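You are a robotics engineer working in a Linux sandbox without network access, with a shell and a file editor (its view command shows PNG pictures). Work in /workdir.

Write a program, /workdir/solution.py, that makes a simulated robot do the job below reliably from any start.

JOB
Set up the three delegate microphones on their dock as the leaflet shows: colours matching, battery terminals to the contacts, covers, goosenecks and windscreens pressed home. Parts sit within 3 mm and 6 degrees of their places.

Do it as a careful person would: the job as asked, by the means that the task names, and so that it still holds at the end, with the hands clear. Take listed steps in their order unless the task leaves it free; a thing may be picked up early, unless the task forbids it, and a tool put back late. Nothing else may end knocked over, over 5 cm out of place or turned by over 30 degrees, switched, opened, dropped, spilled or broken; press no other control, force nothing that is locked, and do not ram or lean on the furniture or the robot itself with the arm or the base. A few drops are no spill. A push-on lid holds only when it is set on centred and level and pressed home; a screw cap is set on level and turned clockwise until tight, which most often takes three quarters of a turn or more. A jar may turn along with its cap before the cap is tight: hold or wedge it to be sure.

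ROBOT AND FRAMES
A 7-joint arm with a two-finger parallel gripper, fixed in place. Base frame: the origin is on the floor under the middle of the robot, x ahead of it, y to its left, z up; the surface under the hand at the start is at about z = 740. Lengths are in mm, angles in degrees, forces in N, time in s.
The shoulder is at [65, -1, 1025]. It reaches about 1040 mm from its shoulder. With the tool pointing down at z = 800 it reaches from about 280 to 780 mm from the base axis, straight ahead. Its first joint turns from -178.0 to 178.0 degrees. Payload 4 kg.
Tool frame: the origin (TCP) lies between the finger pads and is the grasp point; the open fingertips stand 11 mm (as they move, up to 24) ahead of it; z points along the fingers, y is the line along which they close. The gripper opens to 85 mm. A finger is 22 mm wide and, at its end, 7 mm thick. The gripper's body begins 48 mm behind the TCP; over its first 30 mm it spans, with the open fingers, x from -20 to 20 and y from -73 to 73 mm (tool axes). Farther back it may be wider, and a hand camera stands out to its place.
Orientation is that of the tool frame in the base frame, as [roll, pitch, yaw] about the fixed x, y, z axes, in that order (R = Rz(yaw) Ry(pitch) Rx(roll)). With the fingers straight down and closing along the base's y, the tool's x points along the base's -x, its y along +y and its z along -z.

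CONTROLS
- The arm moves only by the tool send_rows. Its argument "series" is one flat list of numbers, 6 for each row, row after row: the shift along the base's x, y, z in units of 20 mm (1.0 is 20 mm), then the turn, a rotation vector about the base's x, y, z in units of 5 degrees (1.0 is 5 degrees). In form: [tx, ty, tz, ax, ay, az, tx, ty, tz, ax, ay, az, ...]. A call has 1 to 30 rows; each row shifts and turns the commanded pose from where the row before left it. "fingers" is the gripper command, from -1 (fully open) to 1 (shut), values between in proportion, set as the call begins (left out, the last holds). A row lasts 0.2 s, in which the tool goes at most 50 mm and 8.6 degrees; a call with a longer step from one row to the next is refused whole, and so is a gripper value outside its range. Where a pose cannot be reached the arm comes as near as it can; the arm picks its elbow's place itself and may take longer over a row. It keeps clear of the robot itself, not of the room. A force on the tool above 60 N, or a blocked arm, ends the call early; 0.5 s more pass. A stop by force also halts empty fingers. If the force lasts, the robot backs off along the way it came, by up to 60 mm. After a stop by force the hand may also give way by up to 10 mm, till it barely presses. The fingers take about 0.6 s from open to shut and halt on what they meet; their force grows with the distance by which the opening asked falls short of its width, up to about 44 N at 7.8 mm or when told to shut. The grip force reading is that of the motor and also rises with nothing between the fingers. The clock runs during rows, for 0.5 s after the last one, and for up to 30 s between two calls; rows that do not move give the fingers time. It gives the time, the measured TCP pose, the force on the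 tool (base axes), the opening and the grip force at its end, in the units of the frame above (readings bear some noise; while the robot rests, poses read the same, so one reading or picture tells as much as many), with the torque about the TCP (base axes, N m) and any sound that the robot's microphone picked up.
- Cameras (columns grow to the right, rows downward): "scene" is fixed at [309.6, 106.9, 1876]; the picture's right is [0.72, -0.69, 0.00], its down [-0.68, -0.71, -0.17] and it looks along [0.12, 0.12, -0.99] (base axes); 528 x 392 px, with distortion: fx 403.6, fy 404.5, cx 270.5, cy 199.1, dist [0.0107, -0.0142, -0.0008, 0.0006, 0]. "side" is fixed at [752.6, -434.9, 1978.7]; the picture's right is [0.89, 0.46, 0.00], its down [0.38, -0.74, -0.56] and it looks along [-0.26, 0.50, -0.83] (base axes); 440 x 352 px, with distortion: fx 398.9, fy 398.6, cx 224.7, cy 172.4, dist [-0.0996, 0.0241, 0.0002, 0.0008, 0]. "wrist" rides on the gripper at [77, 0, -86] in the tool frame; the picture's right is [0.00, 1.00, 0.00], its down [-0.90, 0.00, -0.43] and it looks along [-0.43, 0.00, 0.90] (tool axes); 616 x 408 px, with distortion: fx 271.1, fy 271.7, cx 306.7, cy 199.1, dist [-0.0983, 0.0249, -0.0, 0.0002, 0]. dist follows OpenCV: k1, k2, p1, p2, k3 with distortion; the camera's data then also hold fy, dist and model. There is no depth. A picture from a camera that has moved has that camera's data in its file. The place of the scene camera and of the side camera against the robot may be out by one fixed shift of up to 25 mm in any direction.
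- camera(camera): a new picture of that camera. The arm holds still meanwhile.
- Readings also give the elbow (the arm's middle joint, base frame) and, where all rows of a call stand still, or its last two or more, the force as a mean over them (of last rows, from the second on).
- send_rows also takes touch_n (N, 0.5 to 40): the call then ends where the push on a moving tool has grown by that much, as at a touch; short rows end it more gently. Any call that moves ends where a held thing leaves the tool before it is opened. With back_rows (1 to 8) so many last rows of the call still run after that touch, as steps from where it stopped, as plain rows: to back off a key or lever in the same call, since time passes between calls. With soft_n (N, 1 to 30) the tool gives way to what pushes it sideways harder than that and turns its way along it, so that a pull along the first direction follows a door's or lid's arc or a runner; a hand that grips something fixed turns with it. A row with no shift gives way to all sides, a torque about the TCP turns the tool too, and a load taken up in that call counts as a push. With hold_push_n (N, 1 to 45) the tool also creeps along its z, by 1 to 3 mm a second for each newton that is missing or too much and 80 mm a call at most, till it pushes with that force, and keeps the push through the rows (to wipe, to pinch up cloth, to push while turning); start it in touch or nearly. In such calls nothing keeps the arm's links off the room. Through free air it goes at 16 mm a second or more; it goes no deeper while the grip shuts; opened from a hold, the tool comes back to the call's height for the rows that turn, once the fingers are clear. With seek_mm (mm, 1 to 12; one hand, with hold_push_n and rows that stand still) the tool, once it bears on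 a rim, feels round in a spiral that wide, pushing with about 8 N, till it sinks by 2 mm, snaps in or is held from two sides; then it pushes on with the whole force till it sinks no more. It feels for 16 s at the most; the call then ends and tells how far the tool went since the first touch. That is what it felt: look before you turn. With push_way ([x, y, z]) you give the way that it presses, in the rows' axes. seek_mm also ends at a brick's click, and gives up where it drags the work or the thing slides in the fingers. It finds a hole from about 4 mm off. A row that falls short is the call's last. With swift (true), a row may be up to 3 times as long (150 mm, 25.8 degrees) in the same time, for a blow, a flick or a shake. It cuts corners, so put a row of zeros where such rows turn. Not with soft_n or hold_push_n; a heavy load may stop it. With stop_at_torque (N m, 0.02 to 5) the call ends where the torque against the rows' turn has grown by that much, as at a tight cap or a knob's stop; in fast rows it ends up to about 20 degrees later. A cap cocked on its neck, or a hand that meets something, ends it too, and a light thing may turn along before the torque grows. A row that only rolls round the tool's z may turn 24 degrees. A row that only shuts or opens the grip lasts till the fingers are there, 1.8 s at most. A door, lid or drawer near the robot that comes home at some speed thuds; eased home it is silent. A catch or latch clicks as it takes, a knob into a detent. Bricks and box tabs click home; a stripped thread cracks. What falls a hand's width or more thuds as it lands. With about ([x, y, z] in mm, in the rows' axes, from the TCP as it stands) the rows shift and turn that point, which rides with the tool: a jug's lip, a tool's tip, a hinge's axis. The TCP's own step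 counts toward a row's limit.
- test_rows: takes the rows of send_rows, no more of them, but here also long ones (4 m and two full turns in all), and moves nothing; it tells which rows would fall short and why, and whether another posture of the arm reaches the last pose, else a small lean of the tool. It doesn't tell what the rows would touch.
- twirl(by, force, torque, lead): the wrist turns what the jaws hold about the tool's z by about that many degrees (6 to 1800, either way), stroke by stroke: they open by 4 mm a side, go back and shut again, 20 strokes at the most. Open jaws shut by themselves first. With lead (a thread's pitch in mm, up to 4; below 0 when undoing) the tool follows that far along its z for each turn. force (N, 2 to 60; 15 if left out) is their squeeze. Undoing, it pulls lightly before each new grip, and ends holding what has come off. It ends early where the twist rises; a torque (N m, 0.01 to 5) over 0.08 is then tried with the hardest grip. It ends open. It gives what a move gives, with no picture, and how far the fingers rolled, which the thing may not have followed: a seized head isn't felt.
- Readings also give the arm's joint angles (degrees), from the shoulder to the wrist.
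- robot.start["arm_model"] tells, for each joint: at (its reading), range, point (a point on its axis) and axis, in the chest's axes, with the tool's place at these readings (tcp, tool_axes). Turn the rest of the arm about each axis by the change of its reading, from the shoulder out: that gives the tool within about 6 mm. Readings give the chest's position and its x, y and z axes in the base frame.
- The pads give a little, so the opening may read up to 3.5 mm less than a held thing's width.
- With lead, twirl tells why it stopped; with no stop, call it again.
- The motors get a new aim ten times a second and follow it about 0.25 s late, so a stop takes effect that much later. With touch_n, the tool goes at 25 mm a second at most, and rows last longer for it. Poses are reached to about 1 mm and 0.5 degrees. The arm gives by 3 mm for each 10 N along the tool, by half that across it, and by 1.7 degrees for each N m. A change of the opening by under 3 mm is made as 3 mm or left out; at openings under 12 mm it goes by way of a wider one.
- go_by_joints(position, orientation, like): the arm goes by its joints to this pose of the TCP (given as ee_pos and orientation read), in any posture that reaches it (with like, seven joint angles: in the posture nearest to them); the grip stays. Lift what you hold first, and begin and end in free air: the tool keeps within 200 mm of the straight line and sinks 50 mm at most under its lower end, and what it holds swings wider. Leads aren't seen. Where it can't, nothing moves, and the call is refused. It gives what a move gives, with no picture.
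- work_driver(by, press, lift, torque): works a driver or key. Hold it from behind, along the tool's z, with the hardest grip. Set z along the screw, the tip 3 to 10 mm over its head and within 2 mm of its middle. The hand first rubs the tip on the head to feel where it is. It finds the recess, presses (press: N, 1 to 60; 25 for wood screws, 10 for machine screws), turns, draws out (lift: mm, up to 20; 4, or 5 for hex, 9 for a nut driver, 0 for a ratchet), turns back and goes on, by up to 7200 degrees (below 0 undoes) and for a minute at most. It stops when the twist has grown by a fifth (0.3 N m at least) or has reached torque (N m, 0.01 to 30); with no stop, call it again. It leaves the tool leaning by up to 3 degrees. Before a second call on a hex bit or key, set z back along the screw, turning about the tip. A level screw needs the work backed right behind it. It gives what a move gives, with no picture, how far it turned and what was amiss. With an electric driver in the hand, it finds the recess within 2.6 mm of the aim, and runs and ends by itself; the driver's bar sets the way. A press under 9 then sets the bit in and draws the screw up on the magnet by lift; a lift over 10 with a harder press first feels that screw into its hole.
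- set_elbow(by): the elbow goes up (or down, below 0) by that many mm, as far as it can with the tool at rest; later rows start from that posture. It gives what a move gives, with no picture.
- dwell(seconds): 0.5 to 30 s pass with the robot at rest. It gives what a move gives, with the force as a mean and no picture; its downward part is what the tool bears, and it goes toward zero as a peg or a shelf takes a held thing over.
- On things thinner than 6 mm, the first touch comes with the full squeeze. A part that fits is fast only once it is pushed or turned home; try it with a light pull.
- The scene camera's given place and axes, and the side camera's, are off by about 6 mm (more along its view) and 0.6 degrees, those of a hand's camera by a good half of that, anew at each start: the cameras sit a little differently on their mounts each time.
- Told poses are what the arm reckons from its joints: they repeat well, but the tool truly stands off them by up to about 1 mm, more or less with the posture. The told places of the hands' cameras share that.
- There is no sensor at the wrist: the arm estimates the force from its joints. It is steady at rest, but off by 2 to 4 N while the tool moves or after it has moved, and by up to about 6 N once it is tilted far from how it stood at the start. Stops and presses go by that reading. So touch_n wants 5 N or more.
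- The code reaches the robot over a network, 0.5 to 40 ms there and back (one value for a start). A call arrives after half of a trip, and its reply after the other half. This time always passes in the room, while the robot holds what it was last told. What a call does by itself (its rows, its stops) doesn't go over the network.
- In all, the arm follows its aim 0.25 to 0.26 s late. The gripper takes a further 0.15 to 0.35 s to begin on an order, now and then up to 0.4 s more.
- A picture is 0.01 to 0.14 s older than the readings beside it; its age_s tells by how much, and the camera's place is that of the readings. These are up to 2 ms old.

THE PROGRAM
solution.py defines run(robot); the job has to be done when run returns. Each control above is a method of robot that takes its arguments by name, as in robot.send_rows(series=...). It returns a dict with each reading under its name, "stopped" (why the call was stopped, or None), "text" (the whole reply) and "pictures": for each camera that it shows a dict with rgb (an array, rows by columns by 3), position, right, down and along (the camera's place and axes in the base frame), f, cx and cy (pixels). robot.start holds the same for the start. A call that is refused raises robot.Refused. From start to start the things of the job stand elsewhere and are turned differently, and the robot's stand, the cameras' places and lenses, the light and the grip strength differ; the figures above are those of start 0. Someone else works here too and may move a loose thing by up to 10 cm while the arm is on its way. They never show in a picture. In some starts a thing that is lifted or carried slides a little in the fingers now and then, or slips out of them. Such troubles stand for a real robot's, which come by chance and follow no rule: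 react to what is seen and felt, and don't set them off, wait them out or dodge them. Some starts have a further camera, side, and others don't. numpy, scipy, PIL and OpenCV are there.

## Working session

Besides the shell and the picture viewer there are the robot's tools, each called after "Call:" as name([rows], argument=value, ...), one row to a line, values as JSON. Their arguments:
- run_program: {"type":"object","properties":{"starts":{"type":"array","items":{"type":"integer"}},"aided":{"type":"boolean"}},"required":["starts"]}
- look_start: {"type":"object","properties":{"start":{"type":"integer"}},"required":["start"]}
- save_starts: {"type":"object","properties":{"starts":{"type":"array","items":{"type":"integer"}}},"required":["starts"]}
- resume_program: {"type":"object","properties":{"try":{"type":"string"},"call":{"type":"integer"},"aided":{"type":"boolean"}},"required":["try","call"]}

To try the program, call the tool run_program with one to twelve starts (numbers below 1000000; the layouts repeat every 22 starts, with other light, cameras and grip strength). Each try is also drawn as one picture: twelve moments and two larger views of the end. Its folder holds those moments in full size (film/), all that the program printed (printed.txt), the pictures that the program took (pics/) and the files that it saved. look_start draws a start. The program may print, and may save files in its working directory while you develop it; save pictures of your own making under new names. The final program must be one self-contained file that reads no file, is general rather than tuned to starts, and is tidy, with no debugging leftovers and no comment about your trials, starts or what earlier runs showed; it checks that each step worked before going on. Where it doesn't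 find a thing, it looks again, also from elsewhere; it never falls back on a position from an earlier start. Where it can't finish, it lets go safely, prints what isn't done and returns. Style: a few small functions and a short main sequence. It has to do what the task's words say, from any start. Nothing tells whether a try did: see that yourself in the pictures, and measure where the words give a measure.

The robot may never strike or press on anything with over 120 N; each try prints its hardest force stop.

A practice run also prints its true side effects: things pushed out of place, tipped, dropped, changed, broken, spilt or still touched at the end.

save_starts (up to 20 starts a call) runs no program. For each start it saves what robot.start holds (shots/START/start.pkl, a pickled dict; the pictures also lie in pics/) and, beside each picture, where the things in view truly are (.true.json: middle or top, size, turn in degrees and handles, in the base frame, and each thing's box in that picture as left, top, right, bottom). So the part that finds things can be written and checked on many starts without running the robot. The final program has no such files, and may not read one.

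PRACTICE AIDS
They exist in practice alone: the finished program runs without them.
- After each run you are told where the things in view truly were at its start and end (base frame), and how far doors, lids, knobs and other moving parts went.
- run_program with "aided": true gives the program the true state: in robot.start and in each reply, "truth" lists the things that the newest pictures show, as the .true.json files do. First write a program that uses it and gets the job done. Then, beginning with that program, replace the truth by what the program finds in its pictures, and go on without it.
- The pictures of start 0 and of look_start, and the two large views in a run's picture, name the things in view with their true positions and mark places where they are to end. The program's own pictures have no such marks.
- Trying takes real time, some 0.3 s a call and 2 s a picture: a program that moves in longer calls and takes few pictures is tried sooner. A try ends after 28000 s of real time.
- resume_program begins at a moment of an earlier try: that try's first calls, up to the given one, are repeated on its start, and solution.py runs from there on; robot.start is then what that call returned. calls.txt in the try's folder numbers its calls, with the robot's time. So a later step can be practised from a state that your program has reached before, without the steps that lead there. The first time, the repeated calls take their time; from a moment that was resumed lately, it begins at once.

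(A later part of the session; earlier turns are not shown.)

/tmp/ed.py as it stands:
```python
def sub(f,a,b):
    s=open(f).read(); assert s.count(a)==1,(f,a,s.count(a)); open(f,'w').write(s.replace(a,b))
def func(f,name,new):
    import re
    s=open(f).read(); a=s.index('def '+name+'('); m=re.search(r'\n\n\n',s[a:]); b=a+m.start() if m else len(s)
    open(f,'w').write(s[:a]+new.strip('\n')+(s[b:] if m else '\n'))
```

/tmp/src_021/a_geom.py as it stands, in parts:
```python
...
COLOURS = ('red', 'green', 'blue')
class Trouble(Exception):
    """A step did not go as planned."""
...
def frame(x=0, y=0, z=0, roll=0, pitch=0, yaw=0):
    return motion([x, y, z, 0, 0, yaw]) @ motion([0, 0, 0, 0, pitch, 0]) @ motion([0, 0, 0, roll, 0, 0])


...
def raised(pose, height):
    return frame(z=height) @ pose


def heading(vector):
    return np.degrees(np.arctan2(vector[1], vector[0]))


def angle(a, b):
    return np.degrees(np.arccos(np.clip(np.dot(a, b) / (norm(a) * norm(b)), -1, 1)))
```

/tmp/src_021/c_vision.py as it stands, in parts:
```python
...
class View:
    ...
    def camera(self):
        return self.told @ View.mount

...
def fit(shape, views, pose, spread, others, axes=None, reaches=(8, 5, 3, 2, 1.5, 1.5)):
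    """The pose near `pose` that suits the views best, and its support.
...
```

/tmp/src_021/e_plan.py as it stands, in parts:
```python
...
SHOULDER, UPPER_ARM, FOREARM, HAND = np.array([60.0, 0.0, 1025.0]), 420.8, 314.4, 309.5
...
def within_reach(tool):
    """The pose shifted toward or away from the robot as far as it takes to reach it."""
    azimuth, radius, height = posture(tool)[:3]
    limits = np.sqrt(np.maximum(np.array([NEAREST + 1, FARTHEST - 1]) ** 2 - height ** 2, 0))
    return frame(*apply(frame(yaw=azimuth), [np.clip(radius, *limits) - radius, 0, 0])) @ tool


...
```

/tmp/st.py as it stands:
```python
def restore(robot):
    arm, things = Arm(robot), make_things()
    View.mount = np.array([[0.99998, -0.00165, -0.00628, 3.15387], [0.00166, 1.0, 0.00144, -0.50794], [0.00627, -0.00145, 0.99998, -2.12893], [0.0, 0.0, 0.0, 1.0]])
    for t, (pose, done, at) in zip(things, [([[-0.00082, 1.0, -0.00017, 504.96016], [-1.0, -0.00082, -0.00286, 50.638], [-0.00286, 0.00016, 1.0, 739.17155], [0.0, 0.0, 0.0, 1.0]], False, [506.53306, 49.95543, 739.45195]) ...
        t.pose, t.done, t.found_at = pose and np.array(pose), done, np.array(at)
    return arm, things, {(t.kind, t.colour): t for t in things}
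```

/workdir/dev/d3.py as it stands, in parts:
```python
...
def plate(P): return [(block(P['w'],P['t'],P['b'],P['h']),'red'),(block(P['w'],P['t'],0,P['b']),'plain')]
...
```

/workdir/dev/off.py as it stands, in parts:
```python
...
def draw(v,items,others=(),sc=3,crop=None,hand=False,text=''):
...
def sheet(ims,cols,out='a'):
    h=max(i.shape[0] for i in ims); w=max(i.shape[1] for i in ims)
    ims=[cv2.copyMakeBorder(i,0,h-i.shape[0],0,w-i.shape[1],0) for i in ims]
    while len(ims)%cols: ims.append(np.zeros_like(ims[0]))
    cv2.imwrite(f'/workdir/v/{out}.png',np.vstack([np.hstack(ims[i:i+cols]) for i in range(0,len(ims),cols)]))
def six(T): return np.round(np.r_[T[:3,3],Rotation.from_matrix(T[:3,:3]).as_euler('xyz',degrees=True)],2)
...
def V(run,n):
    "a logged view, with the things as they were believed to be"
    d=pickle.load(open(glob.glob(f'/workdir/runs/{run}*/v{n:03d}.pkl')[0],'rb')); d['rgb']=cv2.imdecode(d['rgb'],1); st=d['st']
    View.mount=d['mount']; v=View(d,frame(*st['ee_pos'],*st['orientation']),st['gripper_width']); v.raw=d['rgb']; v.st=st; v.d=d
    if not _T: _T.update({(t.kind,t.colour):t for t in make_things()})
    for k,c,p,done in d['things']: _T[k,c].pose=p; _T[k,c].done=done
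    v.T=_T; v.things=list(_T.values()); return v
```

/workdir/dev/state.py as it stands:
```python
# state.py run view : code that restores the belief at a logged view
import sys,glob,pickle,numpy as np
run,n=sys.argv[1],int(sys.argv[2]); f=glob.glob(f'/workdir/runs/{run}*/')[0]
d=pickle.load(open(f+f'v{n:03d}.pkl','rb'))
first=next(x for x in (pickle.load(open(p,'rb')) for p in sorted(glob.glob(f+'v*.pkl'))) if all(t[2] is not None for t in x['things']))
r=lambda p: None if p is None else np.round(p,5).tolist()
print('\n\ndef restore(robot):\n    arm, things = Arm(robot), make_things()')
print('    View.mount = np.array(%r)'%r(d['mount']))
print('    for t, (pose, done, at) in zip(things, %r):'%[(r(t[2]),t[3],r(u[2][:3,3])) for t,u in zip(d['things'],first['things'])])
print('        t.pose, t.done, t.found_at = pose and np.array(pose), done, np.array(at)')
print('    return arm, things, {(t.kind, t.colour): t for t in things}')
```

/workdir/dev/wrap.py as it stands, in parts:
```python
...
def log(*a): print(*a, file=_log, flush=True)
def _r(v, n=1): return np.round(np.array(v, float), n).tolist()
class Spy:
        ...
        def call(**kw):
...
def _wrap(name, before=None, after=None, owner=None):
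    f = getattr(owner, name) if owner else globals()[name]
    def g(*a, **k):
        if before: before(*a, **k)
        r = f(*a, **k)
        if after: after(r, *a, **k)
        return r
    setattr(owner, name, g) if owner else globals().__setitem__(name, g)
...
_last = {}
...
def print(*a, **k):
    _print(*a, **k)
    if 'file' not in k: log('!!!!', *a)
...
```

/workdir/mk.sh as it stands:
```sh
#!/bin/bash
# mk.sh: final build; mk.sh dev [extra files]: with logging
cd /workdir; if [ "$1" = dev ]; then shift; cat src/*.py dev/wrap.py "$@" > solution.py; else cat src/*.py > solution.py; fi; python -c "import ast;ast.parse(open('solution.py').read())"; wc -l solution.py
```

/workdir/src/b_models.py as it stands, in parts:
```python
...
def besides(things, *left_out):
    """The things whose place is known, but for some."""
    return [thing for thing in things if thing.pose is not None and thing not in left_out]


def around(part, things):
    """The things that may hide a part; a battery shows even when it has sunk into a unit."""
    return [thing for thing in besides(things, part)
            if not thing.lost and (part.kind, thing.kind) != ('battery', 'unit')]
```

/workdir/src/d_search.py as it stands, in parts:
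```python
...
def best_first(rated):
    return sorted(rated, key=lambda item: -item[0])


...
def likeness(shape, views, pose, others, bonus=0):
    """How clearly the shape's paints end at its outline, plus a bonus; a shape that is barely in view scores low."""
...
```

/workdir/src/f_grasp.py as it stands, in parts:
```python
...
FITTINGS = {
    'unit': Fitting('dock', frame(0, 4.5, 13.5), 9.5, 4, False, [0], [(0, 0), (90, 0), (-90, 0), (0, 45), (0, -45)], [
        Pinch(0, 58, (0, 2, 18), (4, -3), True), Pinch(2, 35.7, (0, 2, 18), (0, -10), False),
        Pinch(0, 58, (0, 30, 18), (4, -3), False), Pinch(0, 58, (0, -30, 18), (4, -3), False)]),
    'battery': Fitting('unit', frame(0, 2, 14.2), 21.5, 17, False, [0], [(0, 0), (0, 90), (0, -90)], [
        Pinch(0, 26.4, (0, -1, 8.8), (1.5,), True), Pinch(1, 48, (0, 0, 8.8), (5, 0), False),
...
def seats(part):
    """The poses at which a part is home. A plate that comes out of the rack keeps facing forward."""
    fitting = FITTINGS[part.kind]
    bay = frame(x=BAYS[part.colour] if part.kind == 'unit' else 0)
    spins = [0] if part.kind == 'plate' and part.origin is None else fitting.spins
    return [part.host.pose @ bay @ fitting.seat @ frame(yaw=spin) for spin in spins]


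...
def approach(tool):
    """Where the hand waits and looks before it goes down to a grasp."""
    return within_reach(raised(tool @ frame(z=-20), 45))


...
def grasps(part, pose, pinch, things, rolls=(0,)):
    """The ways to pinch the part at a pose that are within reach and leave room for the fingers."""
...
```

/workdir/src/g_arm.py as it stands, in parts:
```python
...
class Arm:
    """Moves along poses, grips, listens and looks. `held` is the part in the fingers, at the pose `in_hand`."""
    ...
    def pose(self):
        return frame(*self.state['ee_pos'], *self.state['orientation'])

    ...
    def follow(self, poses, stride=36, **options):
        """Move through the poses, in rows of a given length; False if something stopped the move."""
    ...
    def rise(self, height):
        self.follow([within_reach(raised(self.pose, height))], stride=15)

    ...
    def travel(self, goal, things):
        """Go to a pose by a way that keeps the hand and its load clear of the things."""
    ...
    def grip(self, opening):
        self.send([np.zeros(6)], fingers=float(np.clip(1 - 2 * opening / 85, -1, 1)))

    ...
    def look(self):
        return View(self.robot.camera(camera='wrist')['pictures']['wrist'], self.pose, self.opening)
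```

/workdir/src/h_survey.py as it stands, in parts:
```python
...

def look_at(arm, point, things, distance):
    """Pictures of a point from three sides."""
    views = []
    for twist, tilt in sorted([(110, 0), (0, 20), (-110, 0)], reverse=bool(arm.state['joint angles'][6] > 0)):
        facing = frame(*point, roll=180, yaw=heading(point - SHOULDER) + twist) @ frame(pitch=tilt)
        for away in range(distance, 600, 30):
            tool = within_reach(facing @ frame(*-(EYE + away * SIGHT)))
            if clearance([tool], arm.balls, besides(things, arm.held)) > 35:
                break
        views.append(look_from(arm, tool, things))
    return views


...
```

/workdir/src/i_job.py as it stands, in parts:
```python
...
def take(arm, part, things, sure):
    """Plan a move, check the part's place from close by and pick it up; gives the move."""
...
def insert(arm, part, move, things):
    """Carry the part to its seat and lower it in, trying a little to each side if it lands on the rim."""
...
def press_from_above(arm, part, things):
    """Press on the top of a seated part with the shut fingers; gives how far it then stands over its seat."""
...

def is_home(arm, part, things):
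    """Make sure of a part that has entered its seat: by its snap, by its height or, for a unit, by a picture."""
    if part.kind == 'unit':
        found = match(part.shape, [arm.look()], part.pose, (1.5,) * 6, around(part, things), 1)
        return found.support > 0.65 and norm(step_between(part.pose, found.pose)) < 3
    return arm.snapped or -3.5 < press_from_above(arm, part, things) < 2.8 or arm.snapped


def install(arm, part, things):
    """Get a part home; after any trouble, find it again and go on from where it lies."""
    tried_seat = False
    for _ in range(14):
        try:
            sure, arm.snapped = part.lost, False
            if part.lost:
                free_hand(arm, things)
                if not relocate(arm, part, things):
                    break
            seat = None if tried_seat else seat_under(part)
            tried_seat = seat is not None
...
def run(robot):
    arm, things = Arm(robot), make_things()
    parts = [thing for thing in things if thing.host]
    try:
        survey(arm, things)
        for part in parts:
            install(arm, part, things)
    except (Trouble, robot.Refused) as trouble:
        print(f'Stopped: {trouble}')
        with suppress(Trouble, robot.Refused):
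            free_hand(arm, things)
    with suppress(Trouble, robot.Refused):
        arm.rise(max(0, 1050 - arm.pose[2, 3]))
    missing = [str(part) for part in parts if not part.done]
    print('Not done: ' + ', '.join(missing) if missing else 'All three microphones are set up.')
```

```bash
cd /workdir && cat > dev/lean_t.py <<'E'

def truth(arm, tag, colour=None):
    out = []
    st = arm.robot.robot.camera(camera='wrist')
    for t in st['truth']:
        if 'plate' in t['name'] and (colour is None or norm(np.array(t['centre'][:2]) - TT['plate', colour].pose[:2, 3]) < 20): out.append((t['centre'], t['tilt']))
    log('  TRUE', tag, out); return out
TT = {}
_release = Arm.release
def _rel(arm, play):
    c = arm.held and arm.held.colour
    if c: truth(arm, 'held', c)
    arm.held = None
    arm.grip(arm.opening + play)
    if c: truth(arm, 'opened', c)
    back = within_reach(arm.pose @ frame(z=-25))
    arm.follow([back, within_reach(raised(back, 40))], stride=15)
    if c: truth(arm, 'withdrawn', c); arm.look()
Arm.release = _rel
def _run(robot):
    arm, things, T = restore(robot); TT.update(T); _things[:] = things
    plates = [T['plate', c] for c in COLOURS]
    for p in plates: p.slot = inv(things[2].pose) @ p.pose
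    for p in plates:
        install(arm, p, things); truth(arm, 'pressed', p.colour); arm.look()
    for k in range(2):
        for p in plates:
            log('===== again', p); p.done = False
            try:
                insert(arm, p, take(arm, p, things, True), things)
                is_home(arm, p, things); truth(arm, 'pressed', p.colour); arm.look()
            except Trouble as t:
                print(p, t); p.lost = True; install(arm, p, things)
    arm.rise(100); arm.grip(85)
    st = robot.robot.camera(camera='scene'); print([(t['name'], t['tilt']) for t in st['truth']])
E
grep -n "LOOK" runs/021_start53/log.txt | awk -F'[#v ]+' '{print}' | sed -n 67,70p; python dev/state.py 021_start53 69 > /tmp/st53.py; sed -i 's/^    return arm, things, {/    return arm, things, {/' /tmp/st53.py; ./mk.sh dev /tmp/st53.py dev/lean_t.py
```

```text
612:  #415 LOOK v67
616:  #417 LOOK v68
633:  #428 LOOK v69
640:  #434 LOOK v70
1684 solution.py
```

Call:
resume_program(try="021_start53", call=425, aided=true)

```text
start 53: the program ran to its end; ended at 1304 s after 313 calls; force stops 0; side effects: none; picture: runs/025_start53/film.png
truly, at the start (base frame, mm): charging dock middle [528.0, 276.0, 751.0], turned -49.0 degrees; delegate unit middle [390.0, 425.0, 758.0], turned 131.0 degrees; block battery middle [592.0, 44.0, 749.0], turned -174.0 degrees; name plate middle [739.0, -5.0, 778.0], turned -50.0 degrees; delegate unit middle [113.0, 603.0, 758.0], turned -164.0 degrees; block battery middle [384.0, 208.0, 749.0], turned -97.0 degrees; name plate middle [653.0, 100.0, 778.0], turned -50.0 degrees; delegate unit middle [401.0, 626.0, 758.0], turned -33.0 degrees; block battery middle [192.0, 355.0, 749.0], turned 108.0 degrees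; name plate middle [696.0, 47.0, 778.0], turned -50.0 degrees; battery cover middle [310.0, 269.0, 747.0], turned -54.0 degrees; gooseneck middle [745.0, 88.0, 837.0], turned 40.0 degrees; foam windscreen middle [479.0, 36.0, 753.0], turned -6.0 degrees; battery cover middle [206.0, 255.0, 747.0], turned 32.0 degrees; gooseneck middle [788.0, 35.0, 837.0], turned 40.0 degrees; foam windscreen middle [946.0, 168.0, 753.0], turned -75.0 degrees
truly, at the end (base frame, mm): charging dock middle [528.0, 276.0, 751.0], turned -49.0 degrees; delegate unit middle [470.0, 352.0, 772.0], turned -49.0 degrees; block battery middle [594.0, 208.0, 776.0], turned -50.0 degrees; name plate middle [426.0, 315.0, 798.0], turned -49.0 degrees; delegate unit middle [532.0, 279.0, 772.0], turned -50.0 degrees; block battery middle [471.0, 353.0, 776.0], turned -49.0 degrees; name plate middle [487.0, 241.0, 798.0], turned -50.0 degrees; delegate unit middle [593.0, 206.0, 772.0], turned -49.0 degrees; block battery middle [533.0, 280.0, 776.0], turned -48.0 degrees; name plate middle [545.0, 166.0, 798.0], turned -49.0 degrees; battery cover middle [472.0, 354.0, 793.0], turned -50.0 degrees; gooseneck middle [510.0, 386.0, 857.0], turned 77.0 degrees; foam windscreen middle [510.0, 386.0, 934.0], turned 165.0 degrees; battery cover middle [533.0, 280.0, 793.0], turned -50.0 degrees; gooseneck middle [571.0, 313.0, 857.0], turned 77.0 degrees; foam windscreen middle [571.0, 313.0, 934.0], turned -126.0 degrees
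plate (red) the fingers did not close on it
plate (red): it is not where it was
[('charging dock', 0), ('delegate unit', 0), ('block battery', 0), ('name plate', 7), ('delegate unit', 0), ('block battery', 0), ('name plate', 7), ('delegate unit', 0), ('block battery', 0), ('name plate', 7), ('battery cover', 0), ('gooseneck', 0), ('foam windscreen', 0), ('battery cover', 0), ('gooseneck', 0), ('foam windscreen', 0)]
```

```bash
cd /workdir && grep -E "=====|TRUE|FELT|SEEK|PLAN|HEIGHT|!!!!" runs/025_start53/log.txt | sed 's/cost.*axis/axis/; s/open.*->//' | cut -c1-130
```

```text
===== plate (red) call 0 cpu 2
PLAN plate (red) axis 1 (0, 0, 32)  [423.2, 314.1, 820.7, 179.9, -0.2, -50.0]
  FELT plate (red) True off seat [0.2, -0.2, 4.9]
  TRUE held [([425.0, 312.0, 798.0], 0)]
  TRUE opened [([427.0, 314.0, 798.0], 6)]
  TRUE withdrawn [([427.0, 314.0, 798.0], 6)]
  HEIGHT plate (red) -0.5
  TRUE pressed [([427.0, 314.0, 798.0], 7)]
===== plate (green) call 25 cpu 3
PLAN plate (green) axis 1 (0, 0, 32)  [485.3, 240.3, 820.7, 179.9, -0.2, -49.6]
  FELT plate (green) True off seat [0.7, -0.2, 0.1]
  TRUE held [([487.0, 240.0, 798.0], 0)]
  TRUE opened [([488.0, 240.0, 798.0], 0)]
  TRUE withdrawn [([487.0, 240.0, 798.0], 0)]
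  HEIGHT plate (green) -0.6
  TRUE pressed [([489.0, 241.0, 798.0], 7)]
===== plate (blue) call 47 cpu 4
PLAN plate (blue) axis 0 (0, 0, 32)  [544.9, 167.9, 825.1, 179.7, -9.9, 40.4]
  FELT plate (blue) False off seat [0.7, 0.1, -0.3]
  TRUE held [([549.0, 169.0, 798.0], 0)]
  TRUE opened [([548.0, 169.0, 798.0], 0)]
  TRUE withdrawn [([549.0, 169.0, 798.0], 0)]
  HEIGHT plate (blue) -0.7
  TRUE pressed [([549.0, 169.0, 798.0], 0)]
===== again plate (red)
PLAN plate (red) axis 0 (0, 0, 32)  [421.9, 311.5, 825.0, 179.8, -10.0, 40.5]
  FELT plate (red) True off seat [-0.5, -0.1, 8.5]
  TRUE held [([425.0, 313.0, 812.0], 7)]
  TRUE opened []
  TRUE withdrawn []
  HEIGHT plate (red) -5.4
  TRUE pressed []
===== again plate (green)
PLAN plate (green) axis 0 (0, 0, 32)  [484.0, 238.9, 824.9, 179.9, -10.0, 40.4]
  FELT plate (green) False off seat [0.3, 0.0, -2.9]
  TRUE held [([488.0, 241.0, 801.0], 5)]
  TRUE opened [([488.0, 242.0, 798.0], 7)]
  TRUE withdrawn [([488.0, 242.0, 798.0], 7)]
  HEIGHT plate (green) -0.5
  TRUE pressed [([488.0, 243.0, 798.0], 7)]
===== again plate (blue)
PLAN plate (blue) axis 0 (0, 0, 32)  [545.0, 166.8, 824.9, 179.7, -10.0, 40.2]
  FELT plate (blue) False off seat [0.9, 0.2, 0.5]
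  TRUE held [([549.0, 169.0, 798.0], 1)]
  TRUE opened [([548.0, 169.0, 798.0], 2)]
  TRUE withdrawn [([548.0, 169.0, 798.0], 2)]
  HEIGHT plate (blue) -0.9
  TRUE pressed [([547.0, 168.0, 798.0], 7)]
===== again plate (red)
PLAN plate (red) axis 0 (0, 0, 32)  [421.9, 310.2, 824.6, 179.8, -10.0, 40.5]
!!!! plate (red) the fingers did not close on it
===== plate (red) call 148 cpu 9
PLAN plate (red) axis 0 (0, 0, 14)  [190.5, 553.9, 763.3, -179.5, -10.0, 158.4]
  FELT plate (red) False off seat [-243.0, 247.8, -34.0]
  TRUE held [([193.0, 554.0, 742.0], 90)]
  TRUE opened [([193.0, 553.0, 741.0], 90)]
  TRUE withdrawn [([193.0, 553.0, 741.0], 90)]
PLAN plate (red) axis 0 (0, 0, 32)  [721.2, -18.7, 795.8, -180.0, -42.9, 39.3]
!!!! plate (red): it is not where it was
PLAN plate (red) axis 0 (0, 0, 32)  [720.0, -19.8, 795.1, -180.0, -45.0, 39.3]
  FELT plate (red) False off seat [315.4, -316.0, -19.1]
  TRUE held [([739.0, -5.0, 778.0], 1)]
  TRUE opened [([738.0, -6.0, 778.0], 3)]
  TRUE withdrawn [([738.0, -6.0, 778.0], 3)]
PLAN plate (red) axis 0 (0, 0, 32)  [421.5, 308.8, 824.2, 179.9, -9.8, 40.6]
  FELT plate (red) False off seat [-0.4, -0.4, 0.8]
  TRUE held [([424.0, 313.0, 798.0], 1)]
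  TRUE opened [([426.0, 314.0, 798.0], 6)]
  TRUE withdrawn [([426.0, 314.0, 798.0], 6)]
  HEIGHT plate (red) -0.3
===== again plate (green)
PLAN plate (green) axis 0 (0, 0, 32)  [483.8, 236.8, 824.2, -180.0, -10.0, 40.4]
  FELT plate (green) False off seat [0.5, -0.5, -3.5]
  TRUE held [([487.0, 241.0, 798.0], 5)]
  TRUE opened [([487.0, 241.0, 798.0], 7)]
  TRUE withdrawn [([487.0, 241.0, 798.0], 7)]
  HEIGHT plate (green) -0.1
  TRUE pressed [([487.0, 241.0, 798.0], 7)]
===== again plate (blue)
PLAN plate (blue) axis 0 (0, 0, 32)  [544.8, 165.8, 824.2, 179.8, -10.0, 40.2]
  FELT plate (blue) True off seat [-0.1, 0.0, 14.5]
  SEEK 14.0
  TRUE held [([545.0, 166.0, 798.0], 6)]
  TRUE opened [([545.0, 166.0, 798.0], 7)]
  TRUE withdrawn [([545.0, 166.0, 798.0], 7)]
  HEIGHT plate (blue) -0.1
  TRUE pressed [([545.0, 166.0, 798.0], 7)]
!!!! [('charging dock', 0), ('delegate unit', 0), ('block battery', 0), ('name plate', 7), ('delegate unit', 0), ('block battery',
```

```bash
cd /workdir && cat > /tmp/e3.py <<'E'
exec(open('/tmp/ed.py').read())
sub('src/i_job.py','''def is_home(arm, part, things):
    """Make sure of a part that has entered its seat: by its snap, by its height or, for a unit, by a picture."""
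''','''def lean_of(arm, plate, things):
    """How far a plate leans toward the back of its unit, as seen from three sides."""
    views, unit = look_at(arm, plate.centre, things, 230), plate.host
    unit.pose, _ = fit(unit.shape, views, unit.pose, (2, 2, 0.7, 0.2, 0.2, 1), besides(things, unit, unit.host))
    plate.pose, others, rated = seats(plate)[0], around(plate, things), []
    for guess in (plate.pose @ frame(roll=roll) for roll in (-6, 0, 6)):
        pose, support = fit(plate.perched, views, guess, (1, 0.7, 0.4, 5, 0.5, 1), others, guess, (4, 3, 2, 1.5, 1.5))
        rated.append((support + likeness(plate.perched, views, pose, others), pose))
    score, pose = best_first(rated)[0]
    if score < 1:
        raise Trouble('it does not show in its slot')
    return 90 - angle(pose[:3, 2], plate.pose[:3, 1])


def nudge(arm, plate, side, things, stop):
    """Push the top of a plate from one side with a finger, up to `stop` from the middle of the slot."""
    choices = grasps(plate, plate.pose, FITTINGS['plate'].pinches[0], besides(things, plate))
    grasp = min(choices, key=lambda choice: choice.cost, default=None)
    if grasp is None:
        raise Trouble('there is no room beside it')
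    arm.grip(grasp.opening)
    arm.travel(approach(grasp.tool), things)
    if arm.follow([grasp.tool], stride=5, touch_n=10):
        shift = side * (stop - arm.opening / 2) * plate.pose[:3, 1]
        arm.follow([frame(*shift) @ grasp.tool], stride=0.8, touch_n=10)
        arm.follow([grasp.tool], stride=3)
    arm.follow([approach(grasp.tool)], stride=15)


def stand_upright(arm, plate, things):
    """A plate has so much play in its slot that it may lean against one wall; nudge it till it doesn't."""
    for count in range(6):
        lean = lean_of(arm, plate, things)
        if abs(lean) < 2.5:
            return True
        nudge(arm, plate, np.sign(lean), things, 1.2 - 0.7 * (count % 3))
    return False


def is_home(arm, part, things):
    """Make sure of a part that has entered its seat: by pictures, by its snap or by its height."""
    if part.kind == 'plate':
        return stand_upright(arm, part, things)
''')
E
python /tmp/e3.py && cat >> dev/wrap.py <<'E'
_wrap('lean_of', after=lambda r, a, p, t: log('  LEAN', p, '%.1f' % r, 'scores', _r([x[0] for x in _last['best']], 2)))
E
cat > dev/lean_t.py <<'E'

def truth(arm, tag, colour=None):
    st = arm.robot.robot.camera(camera='scene')
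    out = [(t['centre'], t['tilt']) for t in st['truth'] if 'plate' in t['name'] and (colour is None or norm(np.array(t['centre'][:2]) - TT['plate', colour].pose[:2, 3]) < 20)]
    log('  TRUE', tag, out); return out
TT = {}
_lean_of = lean_of
def lean_of(arm, p, things):
    try: return _lean_of(arm, p, things)
    finally:
        st = arm.robot.robot.camera(camera='wrist')
        log('  TRUE', [(t['centre'], t['tilt']) for t in st['truth'] if 'plate' in t['name'] and norm(np.array(t['centre'][:2]) - p.pose[:2, 3]) < 20])
def _run(robot):
    arm, things, T = restore(robot); TT.update(T); _things[:] = things
    plates = [T['plate', c] for c in COLOURS]
    for p in plates: p.slot = inv(things[2].pose) @ p.pose
    for p in plates: install(arm, p, things)
    for k in range(3):
        for p in plates:
            log('===== tip', p)
            try:
                if k < 2: nudge(arm, p, (1, -1)[k], things, -2.8)
                else: press_from_above(arm, p, things)
                log('  RESULT', stand_upright(arm, p, things))
            except Trouble as t: print(p, t)
    arm.rise(150); arm.grip(85)
    for k in range(5):
        st = robot.robot.camera(camera='wrist'); print([t['tilt'] for t in st['truth'] if 'plate' in t['name']]); robot.dwell(seconds=30)
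E
./mk.sh dev /tmp/st53.py dev/lean_t.py
```

```text
1719 solution.py
```

Call:
resume_program(try="021_start53", call=425, aided=true)

```text
start 53: the program ran to its end; ended at 1789 s after 364 calls; force stops 0; side effects: none; picture: runs/026_start53/film.png
truly, at the start (base frame, mm): charging dock middle [528.0, 276.0, 751.0], turned -49.0 degrees; delegate unit middle [390.0, 425.0, 758.0], turned 131.0 degrees; block battery middle [592.0, 44.0, 749.0], turned -174.0 degrees; name plate middle [739.0, -5.0, 778.0], turned -50.0 degrees; delegate unit middle [113.0, 603.0, 758.0], turned -164.0 degrees; block battery middle [384.0, 208.0, 749.0], turned -97.0 degrees; name plate middle [653.0, 100.0, 778.0], turned -50.0 degrees; delegate unit middle [401.0, 626.0, 758.0], turned -33.0 degrees; block battery middle [192.0, 355.0, 749.0], turned 108.0 degrees; name plate middle [696.0, 47.0, 778.0], turned -50.0 degrees; battery cover middle [310.0, 269.0, 747.0], turned -54.0 degrees; gooseneck middle [745.0, 88.0, 837.0], turned 40.0 degrees; foam windscreen middle [479.0, 36.0, 753.0], turned -6.0 degrees; battery cover middle [206.0, 255.0, 747.0], turned 32.0 degrees; gooseneck middle [788.0, 35.0, 837.0], turned 40.0 degrees; foam windscreen middle [946.0, 168.0, 753.0], turned -75.0 degrees
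truly, at the end (base frame, mm): charging dock middle [528.0, 276.0, 751.0], turned -49.0 degrees; delegate unit middle [468.0, 350.0, 772.0], turned -49.0 degrees; name plate middle [422.0, 311.0, 798.0], turned -50.0 degrees; delegate unit middle [533.0, 280.0, 772.0], turned -49.0 degrees; name plate middle [653.0, 100.0, 778.0], turned -51.0 degrees; delegate unit middle [594.0, 208.0, 772.0], turned -50.0 degrees; name plate middle [696.0, 47.0, 778.0], turned -51.0 degrees; battery cover middle [470.0, 352.0, 793.0], turned -49.0 degrees; gooseneck middle [508.0, 384.0, 857.0], turned 77.0 degrees; foam windscreen middle [508.0, 384.0, 934.0], turned 165.0 degrees; battery cover middle [535.0, 281.0, 793.0], turned -50.0 degrees; gooseneck middle [572.0, 314.0, 857.0], turned 77.0 degrees; foam windscreen middle [572.0, 314.0, 934.0], turned -126.0 degrees; battery cover middle [595.0, 209.0, 793.0], turned 130.0 degrees; gooseneck middle [633.0, 242.0, 857.0], turned 78.0 degrees; foam windscreen middle [633.0, 242.0, 934.0], turned -74.0 degrees
plate (red): it does not show in its slot
plate (red): it does not show in its slot
plate (red): it does not show in its slot
plate (red): it does not show in its slot
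plate (red): it does not show in its slot
plate (red): it does not show in its slot
plate (red): it does not show in its slot
plate (red): it does not show in its slot
plate (red): it does not show in its slot
plate (red): it does not show in its slot
plate (red): it does not show in its slot
plate (red): it does not show in its slot
plate (red): it does not show in its slot
plate (red): it does not show in its slot
Traceback (most recent call last):
  File "solution.py", line 1680, in run
    try: _run(Spy(robot))
         ~~~~^^^^^^^^^^^^
  File "solution.py", line 1708, in _run
    for p in plates: install(arm, p, things)
                     ~~~~~~~^^^^^^^^^^^^^^^^
  File "solution.py", line 1643, in g
    r = f(*a, **k)
  File "solution.py", line 1589, in install
    raise Trouble(f'{part} could not be found or fitted')
<run_path>.Trouble: plate (red) could not be found or fitted
```

```bash
cd /workdir && grep -E "=====|TRUE|LEAN|RESULT|SEEK|!!!!" runs/026_start53/log.txt | cut -c1-130 | awk '/LEAN/{printf "%s", $0; next} {print}'
```

```text
===== plate (red) call 0 cpu 1
  TRUE [([424.0, 314.0, 798.0], 0)]
!!!! plate (red): it does not show in its slot
  TRUE [([424.0, 314.0, 798.0], 0)]
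!!!! plate (red): it does not show in its slot
  LEAN plate (red) 3.9 scores [1.02, 0.64, 0.35]  TRUE [([424.0, 313.0, 798.0], 5)]
  TRUE [([422.0, 311.0, 798.0], 3)]
!!!! plate (red): it does not show in its slot
  TRUE [([422.0, 311.0, 798.0], 3)]
!!!! plate (red): it does not show in its slot
  LEAN plate (red) 5.0 scores [1.06, 0.77, 0.38]  TRUE [([425.0, 312.0, 798.0], 6)]
  TRUE [([423.0, 310.0, 798.0], 0)]
!!!! plate (red): it does not show in its slot
  TRUE [([423.0, 310.0, 798.0], 0)]
!!!! plate (red): it does not show in its slot
  TRUE [([422.0, 311.0, 798.0], 0)]
!!!! plate (red): it does not show in its slot
  TRUE [([422.0, 311.0, 798.0], 0)]
!!!! plate (red): it does not show in its slot
  TRUE [([422.0, 311.0, 798.0], 0)]
!!!! plate (red): it does not show in its slot
  TRUE [([422.0, 311.0, 798.0], 0)]
!!!! plate (red): it does not show in its slot
  TRUE [([423.0, 311.0, 798.0], 0)]
!!!! plate (red): it does not show in its slot
  TRUE [([423.0, 311.0, 798.0], 0)]
!!!! plate (red): it does not show in its slot
  TRUE [([422.0, 311.0, 798.0], 0)]
!!!! plate (red): it does not show in its slot
  TRUE [([422.0, 311.0, 798.0], 0)]
!!!! plate (red): it does not show in its slot
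!!!! Traceback (most recent call last):
```

```bash
cd /workdir && grep -n -A22 -m1 "LEAN" runs/026_start53/log.txt | cut -c1-175; grep -B9 -E "^  (TRUE|LEAN)" runs/026_start53/log.txt | grep -E "LOOK|TRUE" | awk '/LOOK/{v=$3} /TRUE/{print v, $NF}' | tr '\n' ' '
cat > dev/u3.py <<'E'
exec(open('dev/off.py').read())
ims=[]
for n in map(int,sys.argv[2:]):
    vs=[V(sys.argv[1],n-i) for i in (2,1,0)]; v=vs[-1]; p=v.T['plate','red']; u=p.host
    u.pose,s=fit(u.shape,vs,u.pose,(2,2,.7,.2,.2,1),besides(v.things,u,u.host)); p.pose=seats(p)[0]; oth=around(p,v.things); rated=[]
    for r in (-6,0,6):
        g=p.pose@frame(roll=r); q,su=fit(p.perched,vs,g,(1,.7,.4,5,.5,1),oth,g,(4,3,2,1.5,1.5)); rated.append((su+likeness(p.perched,vs,q,oth),su,q))
    print(n,'unit %.2f'%s,['%.2f %.2f %s'%(a,b,six(inv(p.pose)@q)[:4].round(1)) for a,b,q in rated])
    q=best_first(rated)[0][2]; p.shape,keep=p.perched,p.shape
    ims+=[draw(w,[(p,q)],oth,sc=4,crop=330,text=str(n)) for w in vs]; p.shape=keep
sheet(ims,3)
E
```

```text
97:  LEAN plate (red) 3.9 scores [1.02, 0.64, 0.35]
98-  TRUE [([424.0, 313.0, 798.0], 5)]
99-  #70 send n1 d[0.0, 0.0, 0.0] {'fingers': 0.45882352941176474} t976.9 p[405.1, 322.9, 919.6][-179.7, 0.0, 150.4] F[1.0, 0.5, -0.5] w22.7/0.0 q[23, 33, -32, 91, 19, 61, 91]
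100-  #71 send n7 d[17.6, -11.0, -34.0] {} t978.8 p[423.3, 311.5, 885.7][-179.6, 0.0, 130.4] F[-0.8, 0.6, 0.7] w22.7/0.0 q[24, 35, -25, 93, 17, 56, 75]  
101-  #72 send n14 d[-0.7, 0.3, -65.1] {'touch_n': 10} t982.1 p[422.9, 312.2, 819.1][-179.5, -0.1, 130.0] F[0.4, 0.1, 0.5] w22.7/0.1 q[26, 41, -23, 97, 20, 47, 72]  
102-  #73 send n14 d[-8.1, -7.0, 1.5] {'touch_n': 10} t985.6 p[414.7, 304.8, 820.6][-179.8, 0.4, 129.9] F[2.7, 0.6, -2.0] w22.7/0.0 q[26, 40, -23, 99, 21, 46, 71]  
103-  #74 send n4 d[7.9, 7.0, -0.0] {} t986.9 p[422.5, 311.3, 821.2][-179.6, -0.1, 130.5] F[0.8, -0.7, -1.4] w22.7/0.1 q[26, 41, -23, 97, 20, 47, 72]  
104-  #75 send n5 d[0.2, 0.6, 64.4] {} t988.4 p[422.3, 311.6, 886.4][-179.8, -0.1, 129.9] F[1.4, 1.2, -1.9] w22.7/0.0 q[24, 35, -26, 93, 17, 56, 74]  
105-  #76 send n7 d[-18.9, 10.8, 33.1] {} t990.4 p[403.6, 323.2, 918.7][-179.8, -0.1, 150.9] F[1.2, 0.0, -0.1] w22.7/0.0 q[22, 33, -32, 92, 20, 61, 91]  
106-  #77 LOOK v22
107-  #78 send n20 d[3.1, -25.1, 1.0] {} t995.0 p[406.5, 297.7, 920.7][180.0, -19.9, 40.7] F[0.9, -0.4, 1.4] w22.7/0.0 q[36, 17, -5, 116, 3, 27, -3]  
108-  #79 LOOK v23
109-  #80 send n20 d[23.7, -6.5, -1.2] {} t999.6 p[430.5, 291.5, 918.6][179.8, -0.1, -69.3] F[-0.1, 0.8, 0.0] w22.7/0.1 q[54, 30, 24, 93, -14, 60, -95]  
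110-  #81 LOOK v24
111-  TRUE [([422.0, 311.0, 798.0], 3)]
112-!!!! plate (red): it does not show in its slot
113-  #82 send n1 d[0.0, 0.0, 0.0] {'fingers': 0.20705882352941174} t1001.4 p[430.5, 291.6, 918.8][179.8, -0.1, -69.3] F[0.1, 0.8, -0.1] w33.6/0.0 q[54, 30, 24, 93, -14, 60, -
114-  #83 send n5 d[0.1, 0.1, 65.0] {} t1003.0 p[430.5, 291.0, 983.9][179.8, -0.1, -69.3] F[0.6, -0.1, -2.4] w33.6/0.0 q[55, 26, 25, 86, -11, 70, -97]  
115-  #84 send n1 d[0.0, 0.0, 0.0] {'fingers': -1.0} t1004.6 p[430.5, 291.0, 983.7][179.8, -0.1, -69.3] F[0.7, -0.2, -2.3] w84.8/0.1 q[55, 26, 25, 86, -11, 70, -97]  
116-RELOCATE plate (red) [422.2, 311.4, 776.7, -0.5, -0.2, -49.9]
117-  #85 send n6 d[6.8, -19.2, -49.5] {} t1006.3 p[437.5, 271.8, 933.8][-180.0, 0.1, -69.3] F[1.4, 1.1, 0.6] w84.8/0.0 q[52, 28, 24, 93, -13, 62, -93]  
118-  #86 LOOK v25
119-  #87 send n19 d[-27.5, 29.3, 5.0] {} t1010.7 p[409.6, 301.5, 938.4][179.9, -19.9, 40.7] F[0.7, 1.8, 1.0] w84.8/0.0 q[38, 16, -4, 114, 2, 30, -2]  
v6 0)] v12 0)] v21 5)] v24 3)] v30 3)] v39 6)] v42 0)] v48 0)] v57 0)] v63 0)] v72 0)] v78 0)] v87 0)] v93 0)] v102 0)] v108 0)] 
```

```bash
cd /workdir && OMP_NUM_THREADS=1 OPENBLAS_NUM_THREADS=1 python dev/u3.py 026_start53 6 21 24 39
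```

```text
6 unit 0.79 ['0.37 0.42 [-0.2  0.2  0.  -6.6]', '0.95 0.79 [-0.8  0.2  0.   0.8]', '0.52 0.67 [ 0.2 -0.4 -0.1  5.9]']
21 unit 0.72 ['1.02 0.80 [-0.4 -0.  -0.  -3.9]', '0.64 0.49 [ 1.1 -0.2 -0.  -1.4]', '0.35 0.50 [-0.1 -0.2 -0.2  4.9]']
24 unit 0.78 ['0.58 0.54 [ 0.2  0.2  0.1 -3. ]', '0.39 0.39 [-0.9 -0.2  0.1 -1.1]', '0.42 0.43 [-0.1  0.6  0.   8. ]']
39 unit 0.71 ['1.06 0.84 [ 0.8 -0.2 -0.1 -5. ]', '0.77 0.63 [-1.  -0.3  0.  -2. ]', '0.38 0.44 [-0.4 -0.2 -0.2  5.5]']
```

View /workdir/v/a.png

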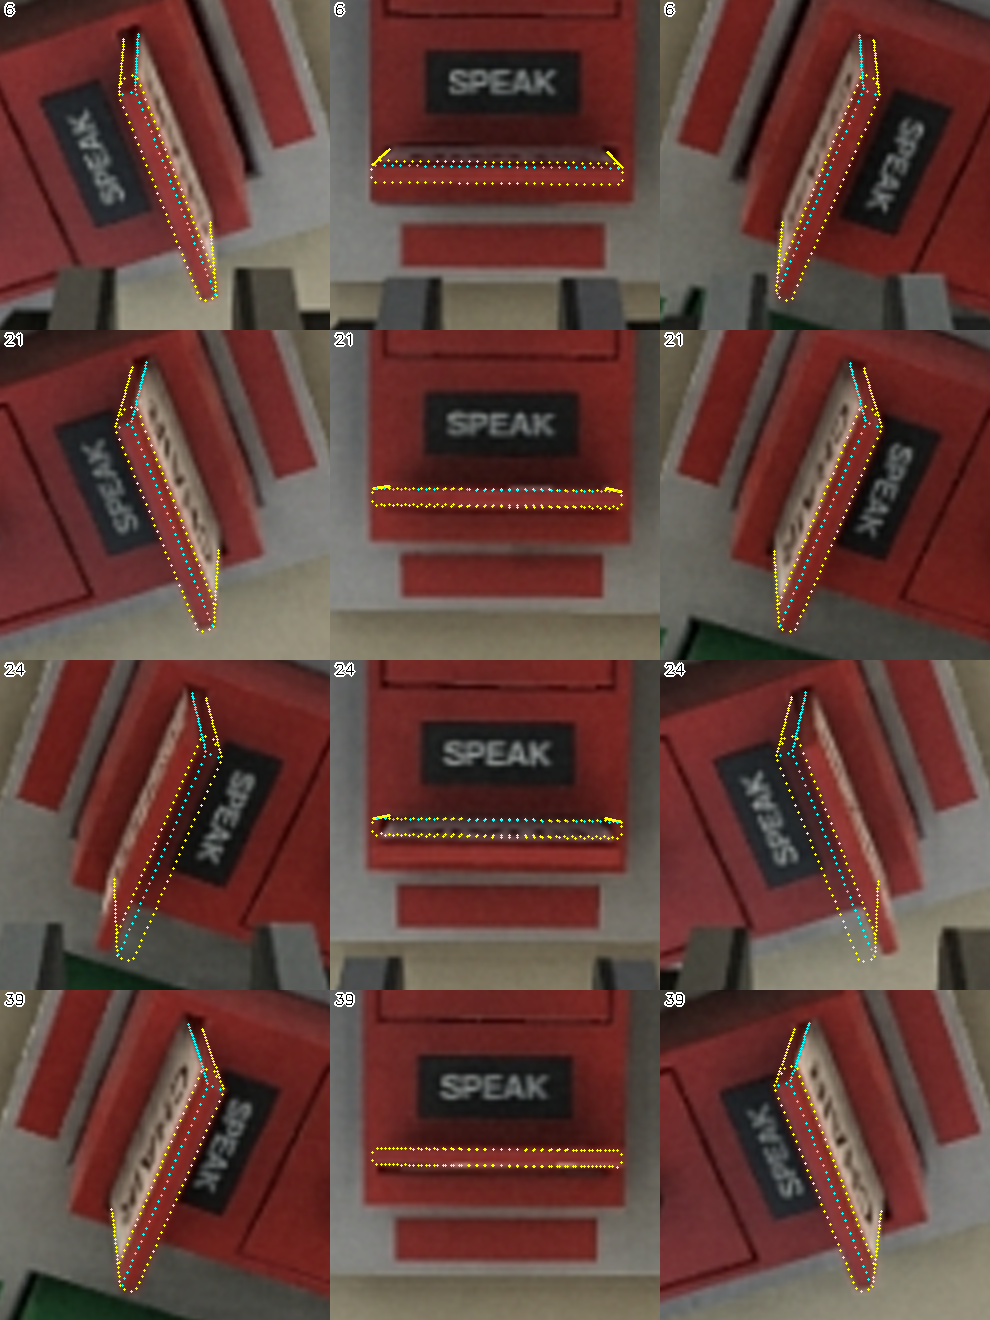

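```bash
cd /workdir && cat > /tmp/e4.py <<'E'
exec(open('/tmp/ed.py').read())
sub('src/h_survey.py','''def look_at(arm, point, things, distance):
    """Pictures of a point from three sides."""
    views = []
    for twist, tilt in sorted([(110, 0), (0, 20), (-110, 0)], reverse=bool(arm.state['joint angles'][6] > 0)):''',
'''def look_at(arm, point, things, distance, sides=((110, 0), (0, 20), (-110, 0))):
    """Pictures of a point from several sides, each given by the twist and the tilt of the hand."""
    views = []
    for twist, tilt in sorted(sides, reverse=bool(arm.state['joint angles'][6] > 0)):''')
func('src/i_job.py','lean_of','''
def lean_of(arm, plate, things):
    """How far a plate leans toward the back of its unit, going by three pictures of its face."""
    unit = plate.host
    across = (heading(unit.pose[:3, 1]) - heading(plate.centre - SHOULDER) + 90) % 180 - 90
    views = look_at(arm, plate.centre, things, 230, [(across + twist, 0) for twist in (-40, 0, 40)])
    unit.pose, _ = fit(unit.shape, views, unit.pose, (2, 2, 0.7, 0.2, 0.2, 1), besides(things, unit, unit.host))
    plate.pose, others, rated = seats(plate)[0], around(plate, things), []
    for guess in (plate.pose @ frame(roll=roll) for roll in range(-6, 7, 2)):
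        pose, support = fit(plate.perched, views, guess, (1, 0.7, 0.4, 5, 0.5, 1), others, guess, (3, 2, 1.5, 1.5))
        rated.append((support + likeness(plate.perched, views, pose, others), pose))
    score, pose = best_first(rated)[0]
    if score < 0.7:
        raise Trouble('it does not show in its slot')
    return 90 - angle(pose[:3, 2], plate.pose[:3, 1])
''')
sub('src/i_job.py',"if abs(lean) < 2.5:","if abs(lean) < 3.3:")
E
python /tmp/e4.py && ./mk.sh dev /tmp/st53.py dev/lean_t.py && cat > dev/lv.sh <<'E'
#!/bin/bash
grep -E "=====|TRUE|LEAN|SEEK|!!!!" /workdir/runs/$1*/log.txt | sed -E 's/LEAN plate \([a-z]+\) //; s/scores \[([0-9.]+),.*/s\1/; s/TRUE \[\(\[.*\], ([0-9]+)\)\]/(true \1)/; s/===== /\n/; s/ call.*//' | tr -d '\n' | sed -E 's/(tip )?plate \((red|green|blue)\) /\n&/g' | cut -c1-200; echo
E
chmod +x dev/lv.sh
```

```text
1721 solution.py
```

Call:
resume_program(try="021_start53", call=425, aided=true)

```text
start 53: the program ran to its end; ended at 1539 s after 330 calls; force stops 0; side effects: none; picture: runs/027_start53/film.png
truly, at the start (base frame, mm): charging dock middle [528.0, 276.0, 751.0], turned -49.0 degrees; delegate unit middle [390.0, 425.0, 758.0], turned 131.0 degrees; block battery middle [592.0, 44.0, 749.0], turned -174.0 degrees; name plate middle [739.0, -5.0, 778.0], turned -50.0 degrees; delegate unit middle [113.0, 603.0, 758.0], turned -164.0 degrees; block battery middle [384.0, 208.0, 749.0], turned -97.0 degrees; name plate middle [653.0, 100.0, 778.0], turned -50.0 degrees; delegate unit middle [401.0, 626.0, 758.0], turned -33.0 degrees; block battery middle [192.0, 355.0, 749.0], turned 108.0 degrees; name plate middle [696.0, 47.0, 778.0], turned -50.0 degrees; battery cover middle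 [310.0, 269.0, 747.0], turned -54.0 degrees; gooseneck middle [745.0, 88.0, 837.0], turned 40.0 degrees; foam windscreen middle [479.0, 36.0, 753.0], turned -6.0 degrees; battery cover middle [206.0, 255.0, 747.0], turned 32.0 degrees; gooseneck middle [788.0, 35.0, 837.0], turned 40.0 degrees; foam windscreen middle [946.0, 168.0, 753.0], turned -75.0 degrees
truly, at the end (base frame, mm): charging dock middle [528.0, 276.0, 751.0], turned -49.0 degrees; delegate unit middle [469.0, 351.0, 772.0], turned -49.0 degrees; name plate middle [423.0, 312.0, 798.0], turned -49.0 degrees; delegate unit middle [532.0, 280.0, 772.0], turned -50.0 degrees; name plate middle [486.0, 241.0, 798.0], turned -50.0 degrees; delegate unit middle [593.0, 207.0, 772.0], turned -49.0 degrees; name plate middle [547.0, 169.0, 798.0], turned -49.0 degrees; battery cover middle [471.0, 353.0, 793.0], turned -50.0 degrees; gooseneck middle [509.0, 385.0, 857.0], turned 77.0 degrees; foam windscreen middle [509.0, 385.0, 934.0], turned 165.0 degrees; battery cover middle [534.0, 281.0, 793.0], turned -50.0 degrees; gooseneck middle [572.0, 313.0, 857.0], turned 77.0 degrees; foam windscreen middle [572.0, 313.0, 934.0], turned -126.0 degrees; battery cover middle [595.0, 209.0, 793.0], turned 131.0 degrees; gooseneck middle [633.0, 241.0, 857.0], turned 78.0 degrees; foam windscreen middle [633.0, 241.0, 934.0], turned -74.0 degrees
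[0, 0, 0]
[0, 0, 0]
[0, 0, 0]
[0, 0, 0]
[0, 0, 0]
```

```bash
cd /workdir && dev/lv.sh 027
```

```text
plate (red)  SEEK 0.3  -3.7 s1.44  (true 4)  3.1 s1.21  (true 3)
plate (green)  2.7 s1.22  (true 3)
plate (blue)  -0.5 s1.4  (true 0)
tip plate (red)  -6.3 s1.44  (true 7)  0.5 s1.32  (true 0)
tip plate (green)  -6.5 s1.43  (true 7)  0.2 s1.3  (true 0)
tip plate (blue)  -6.4 s1.5  (true 7)  -6.3 s1.52  (true 7)  0.5 s1.4  (true 0)
tip plate (red)  6.4 s0.97  (true 7)  -0.2 s1.27  (true 0)
tip plate (green)  6.2 s1.05  (true 7)  -0.8 s1.25  (true 0)
tip plate (blue)  6.0 s1.2  (true 7)  -4.2 s1.47  (true 5)  2.5 s1.34  (true 2)
tip plate (red)  -0.6 s1.28  (true 0)
tip plate (green)  -0.7 s1.26  (true 0)
tip plate (blue)  -4.1 s1.46  (true 4)  0.2 s1.39  (true 0)!!!! [0, 0, 0]!!!! [0, 0, 0]!!!! [0, 0, 0]!!!! [0, 0, 0]!!!! [0, 0, 0]
```

```bash
cd /workdir && cat > /tmp/e5.py <<'E'
exec(open('/tmp/ed.py').read())
func('src/i_job.py','nudge','''
def nudge(arm, plate, side, stop, things):
    """Push the top of a plate from one side, till the finger is at `stop` from the middle of the slot."""
    choices = grasps(plate, plate.pose, FITTINGS['plate'].pinches[0], besides(things, plate))
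    grasp = min(choices, key=lambda choice: choice.cost, default=None)
    if grasp is None:
        raise Trouble('there is no room beside it')
    arm.grip(grasp.opening)
    arm.travel(approach(grasp.tool), things)
    if arm.follow([grasp.tool], stride=5, touch_n=10):
        shift = (stop - side * arm.opening / 2) * plate.pose[:3, 1]
        arm.follow([frame(*shift) @ grasp.tool], stride=0.8, touch_n=10)
        arm.follow([grasp.tool], stride=3)
    arm.follow([approach(grasp.tool)], stride=15)
''')
func('src/i_job.py','stand_upright','''
def stand_upright(arm, plate, things):
    """A plate has so much play in its slot that it may lean against one wall; nudge it till it doesn't."""
    middle = 0
    for count in range(8):
        lean = lean_of(arm, plate, things)
        if abs(lean) < min(2 + count / 2, 4.5):
            return True
        side = np.sign(lean)
        if count:  # the last push ended too far to this side
            middle -= 0.6 * side
        nudge(arm, plate, side, middle + 3 * side - lean / 3.5, things)
    return False
''')
sub('src/i_job.py',"    tried_seat = False\n","    part.done = tried_seat = False\n")
sub('src/i_job.py','''        for part in parts:
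            install(arm, part, things)
''','''        for part in parts:
            install(arm, part, things)
        for plate in parts[-3:-1]:  # fitting the later plates may have shaken these
            install(arm, plate, things)
''')
E
python /tmp/e5.py && cat > dev/lean_full.py <<'E'

_lean_of = lean_of
def lean_of(arm, p, things):
    try: return _lean_of(arm, p, things)
    finally:
        log('  TRUE', [(t['centre'], t['tilt']) for t in arm.robot.robot.camera(camera='wrist')['truth'] if 'plate' in t['name'] and norm(np.array(t['centre'][:2]) - p.pose[:2, 3]) < 20])
def tilts(robot):
    seen = {}
    for c in ('scene', 'wrist'):
        for t in robot.robot.camera(camera=c)['truth']: seen[tuple(t['centre'])] = t
    print('tilts', len(seen), [(t['name'], t['tilt']) for t in seen.values() if t['tilt'] or 'plate' in t['name']])
_run0 = _run
def _run(robot):
    _run0(robot); tilts(robot); arm = _arm[0]
    for k in range(2):
        for p in _things[-3:]:
            log('===== tip', p)
            try:
                s = (1, -1)[k]; nudge(arm, p, s, -2.8 * s, _things); log('  RESULT', stand_upright(arm, p, _things))
            except Trouble as t: print(p, t)
    arm.rise(150); arm.grip(85); robot.dwell(seconds=30); tilts(robot)
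E
./mk.sh dev dev/lean_full.py
```

```text
1712 solution.py
```

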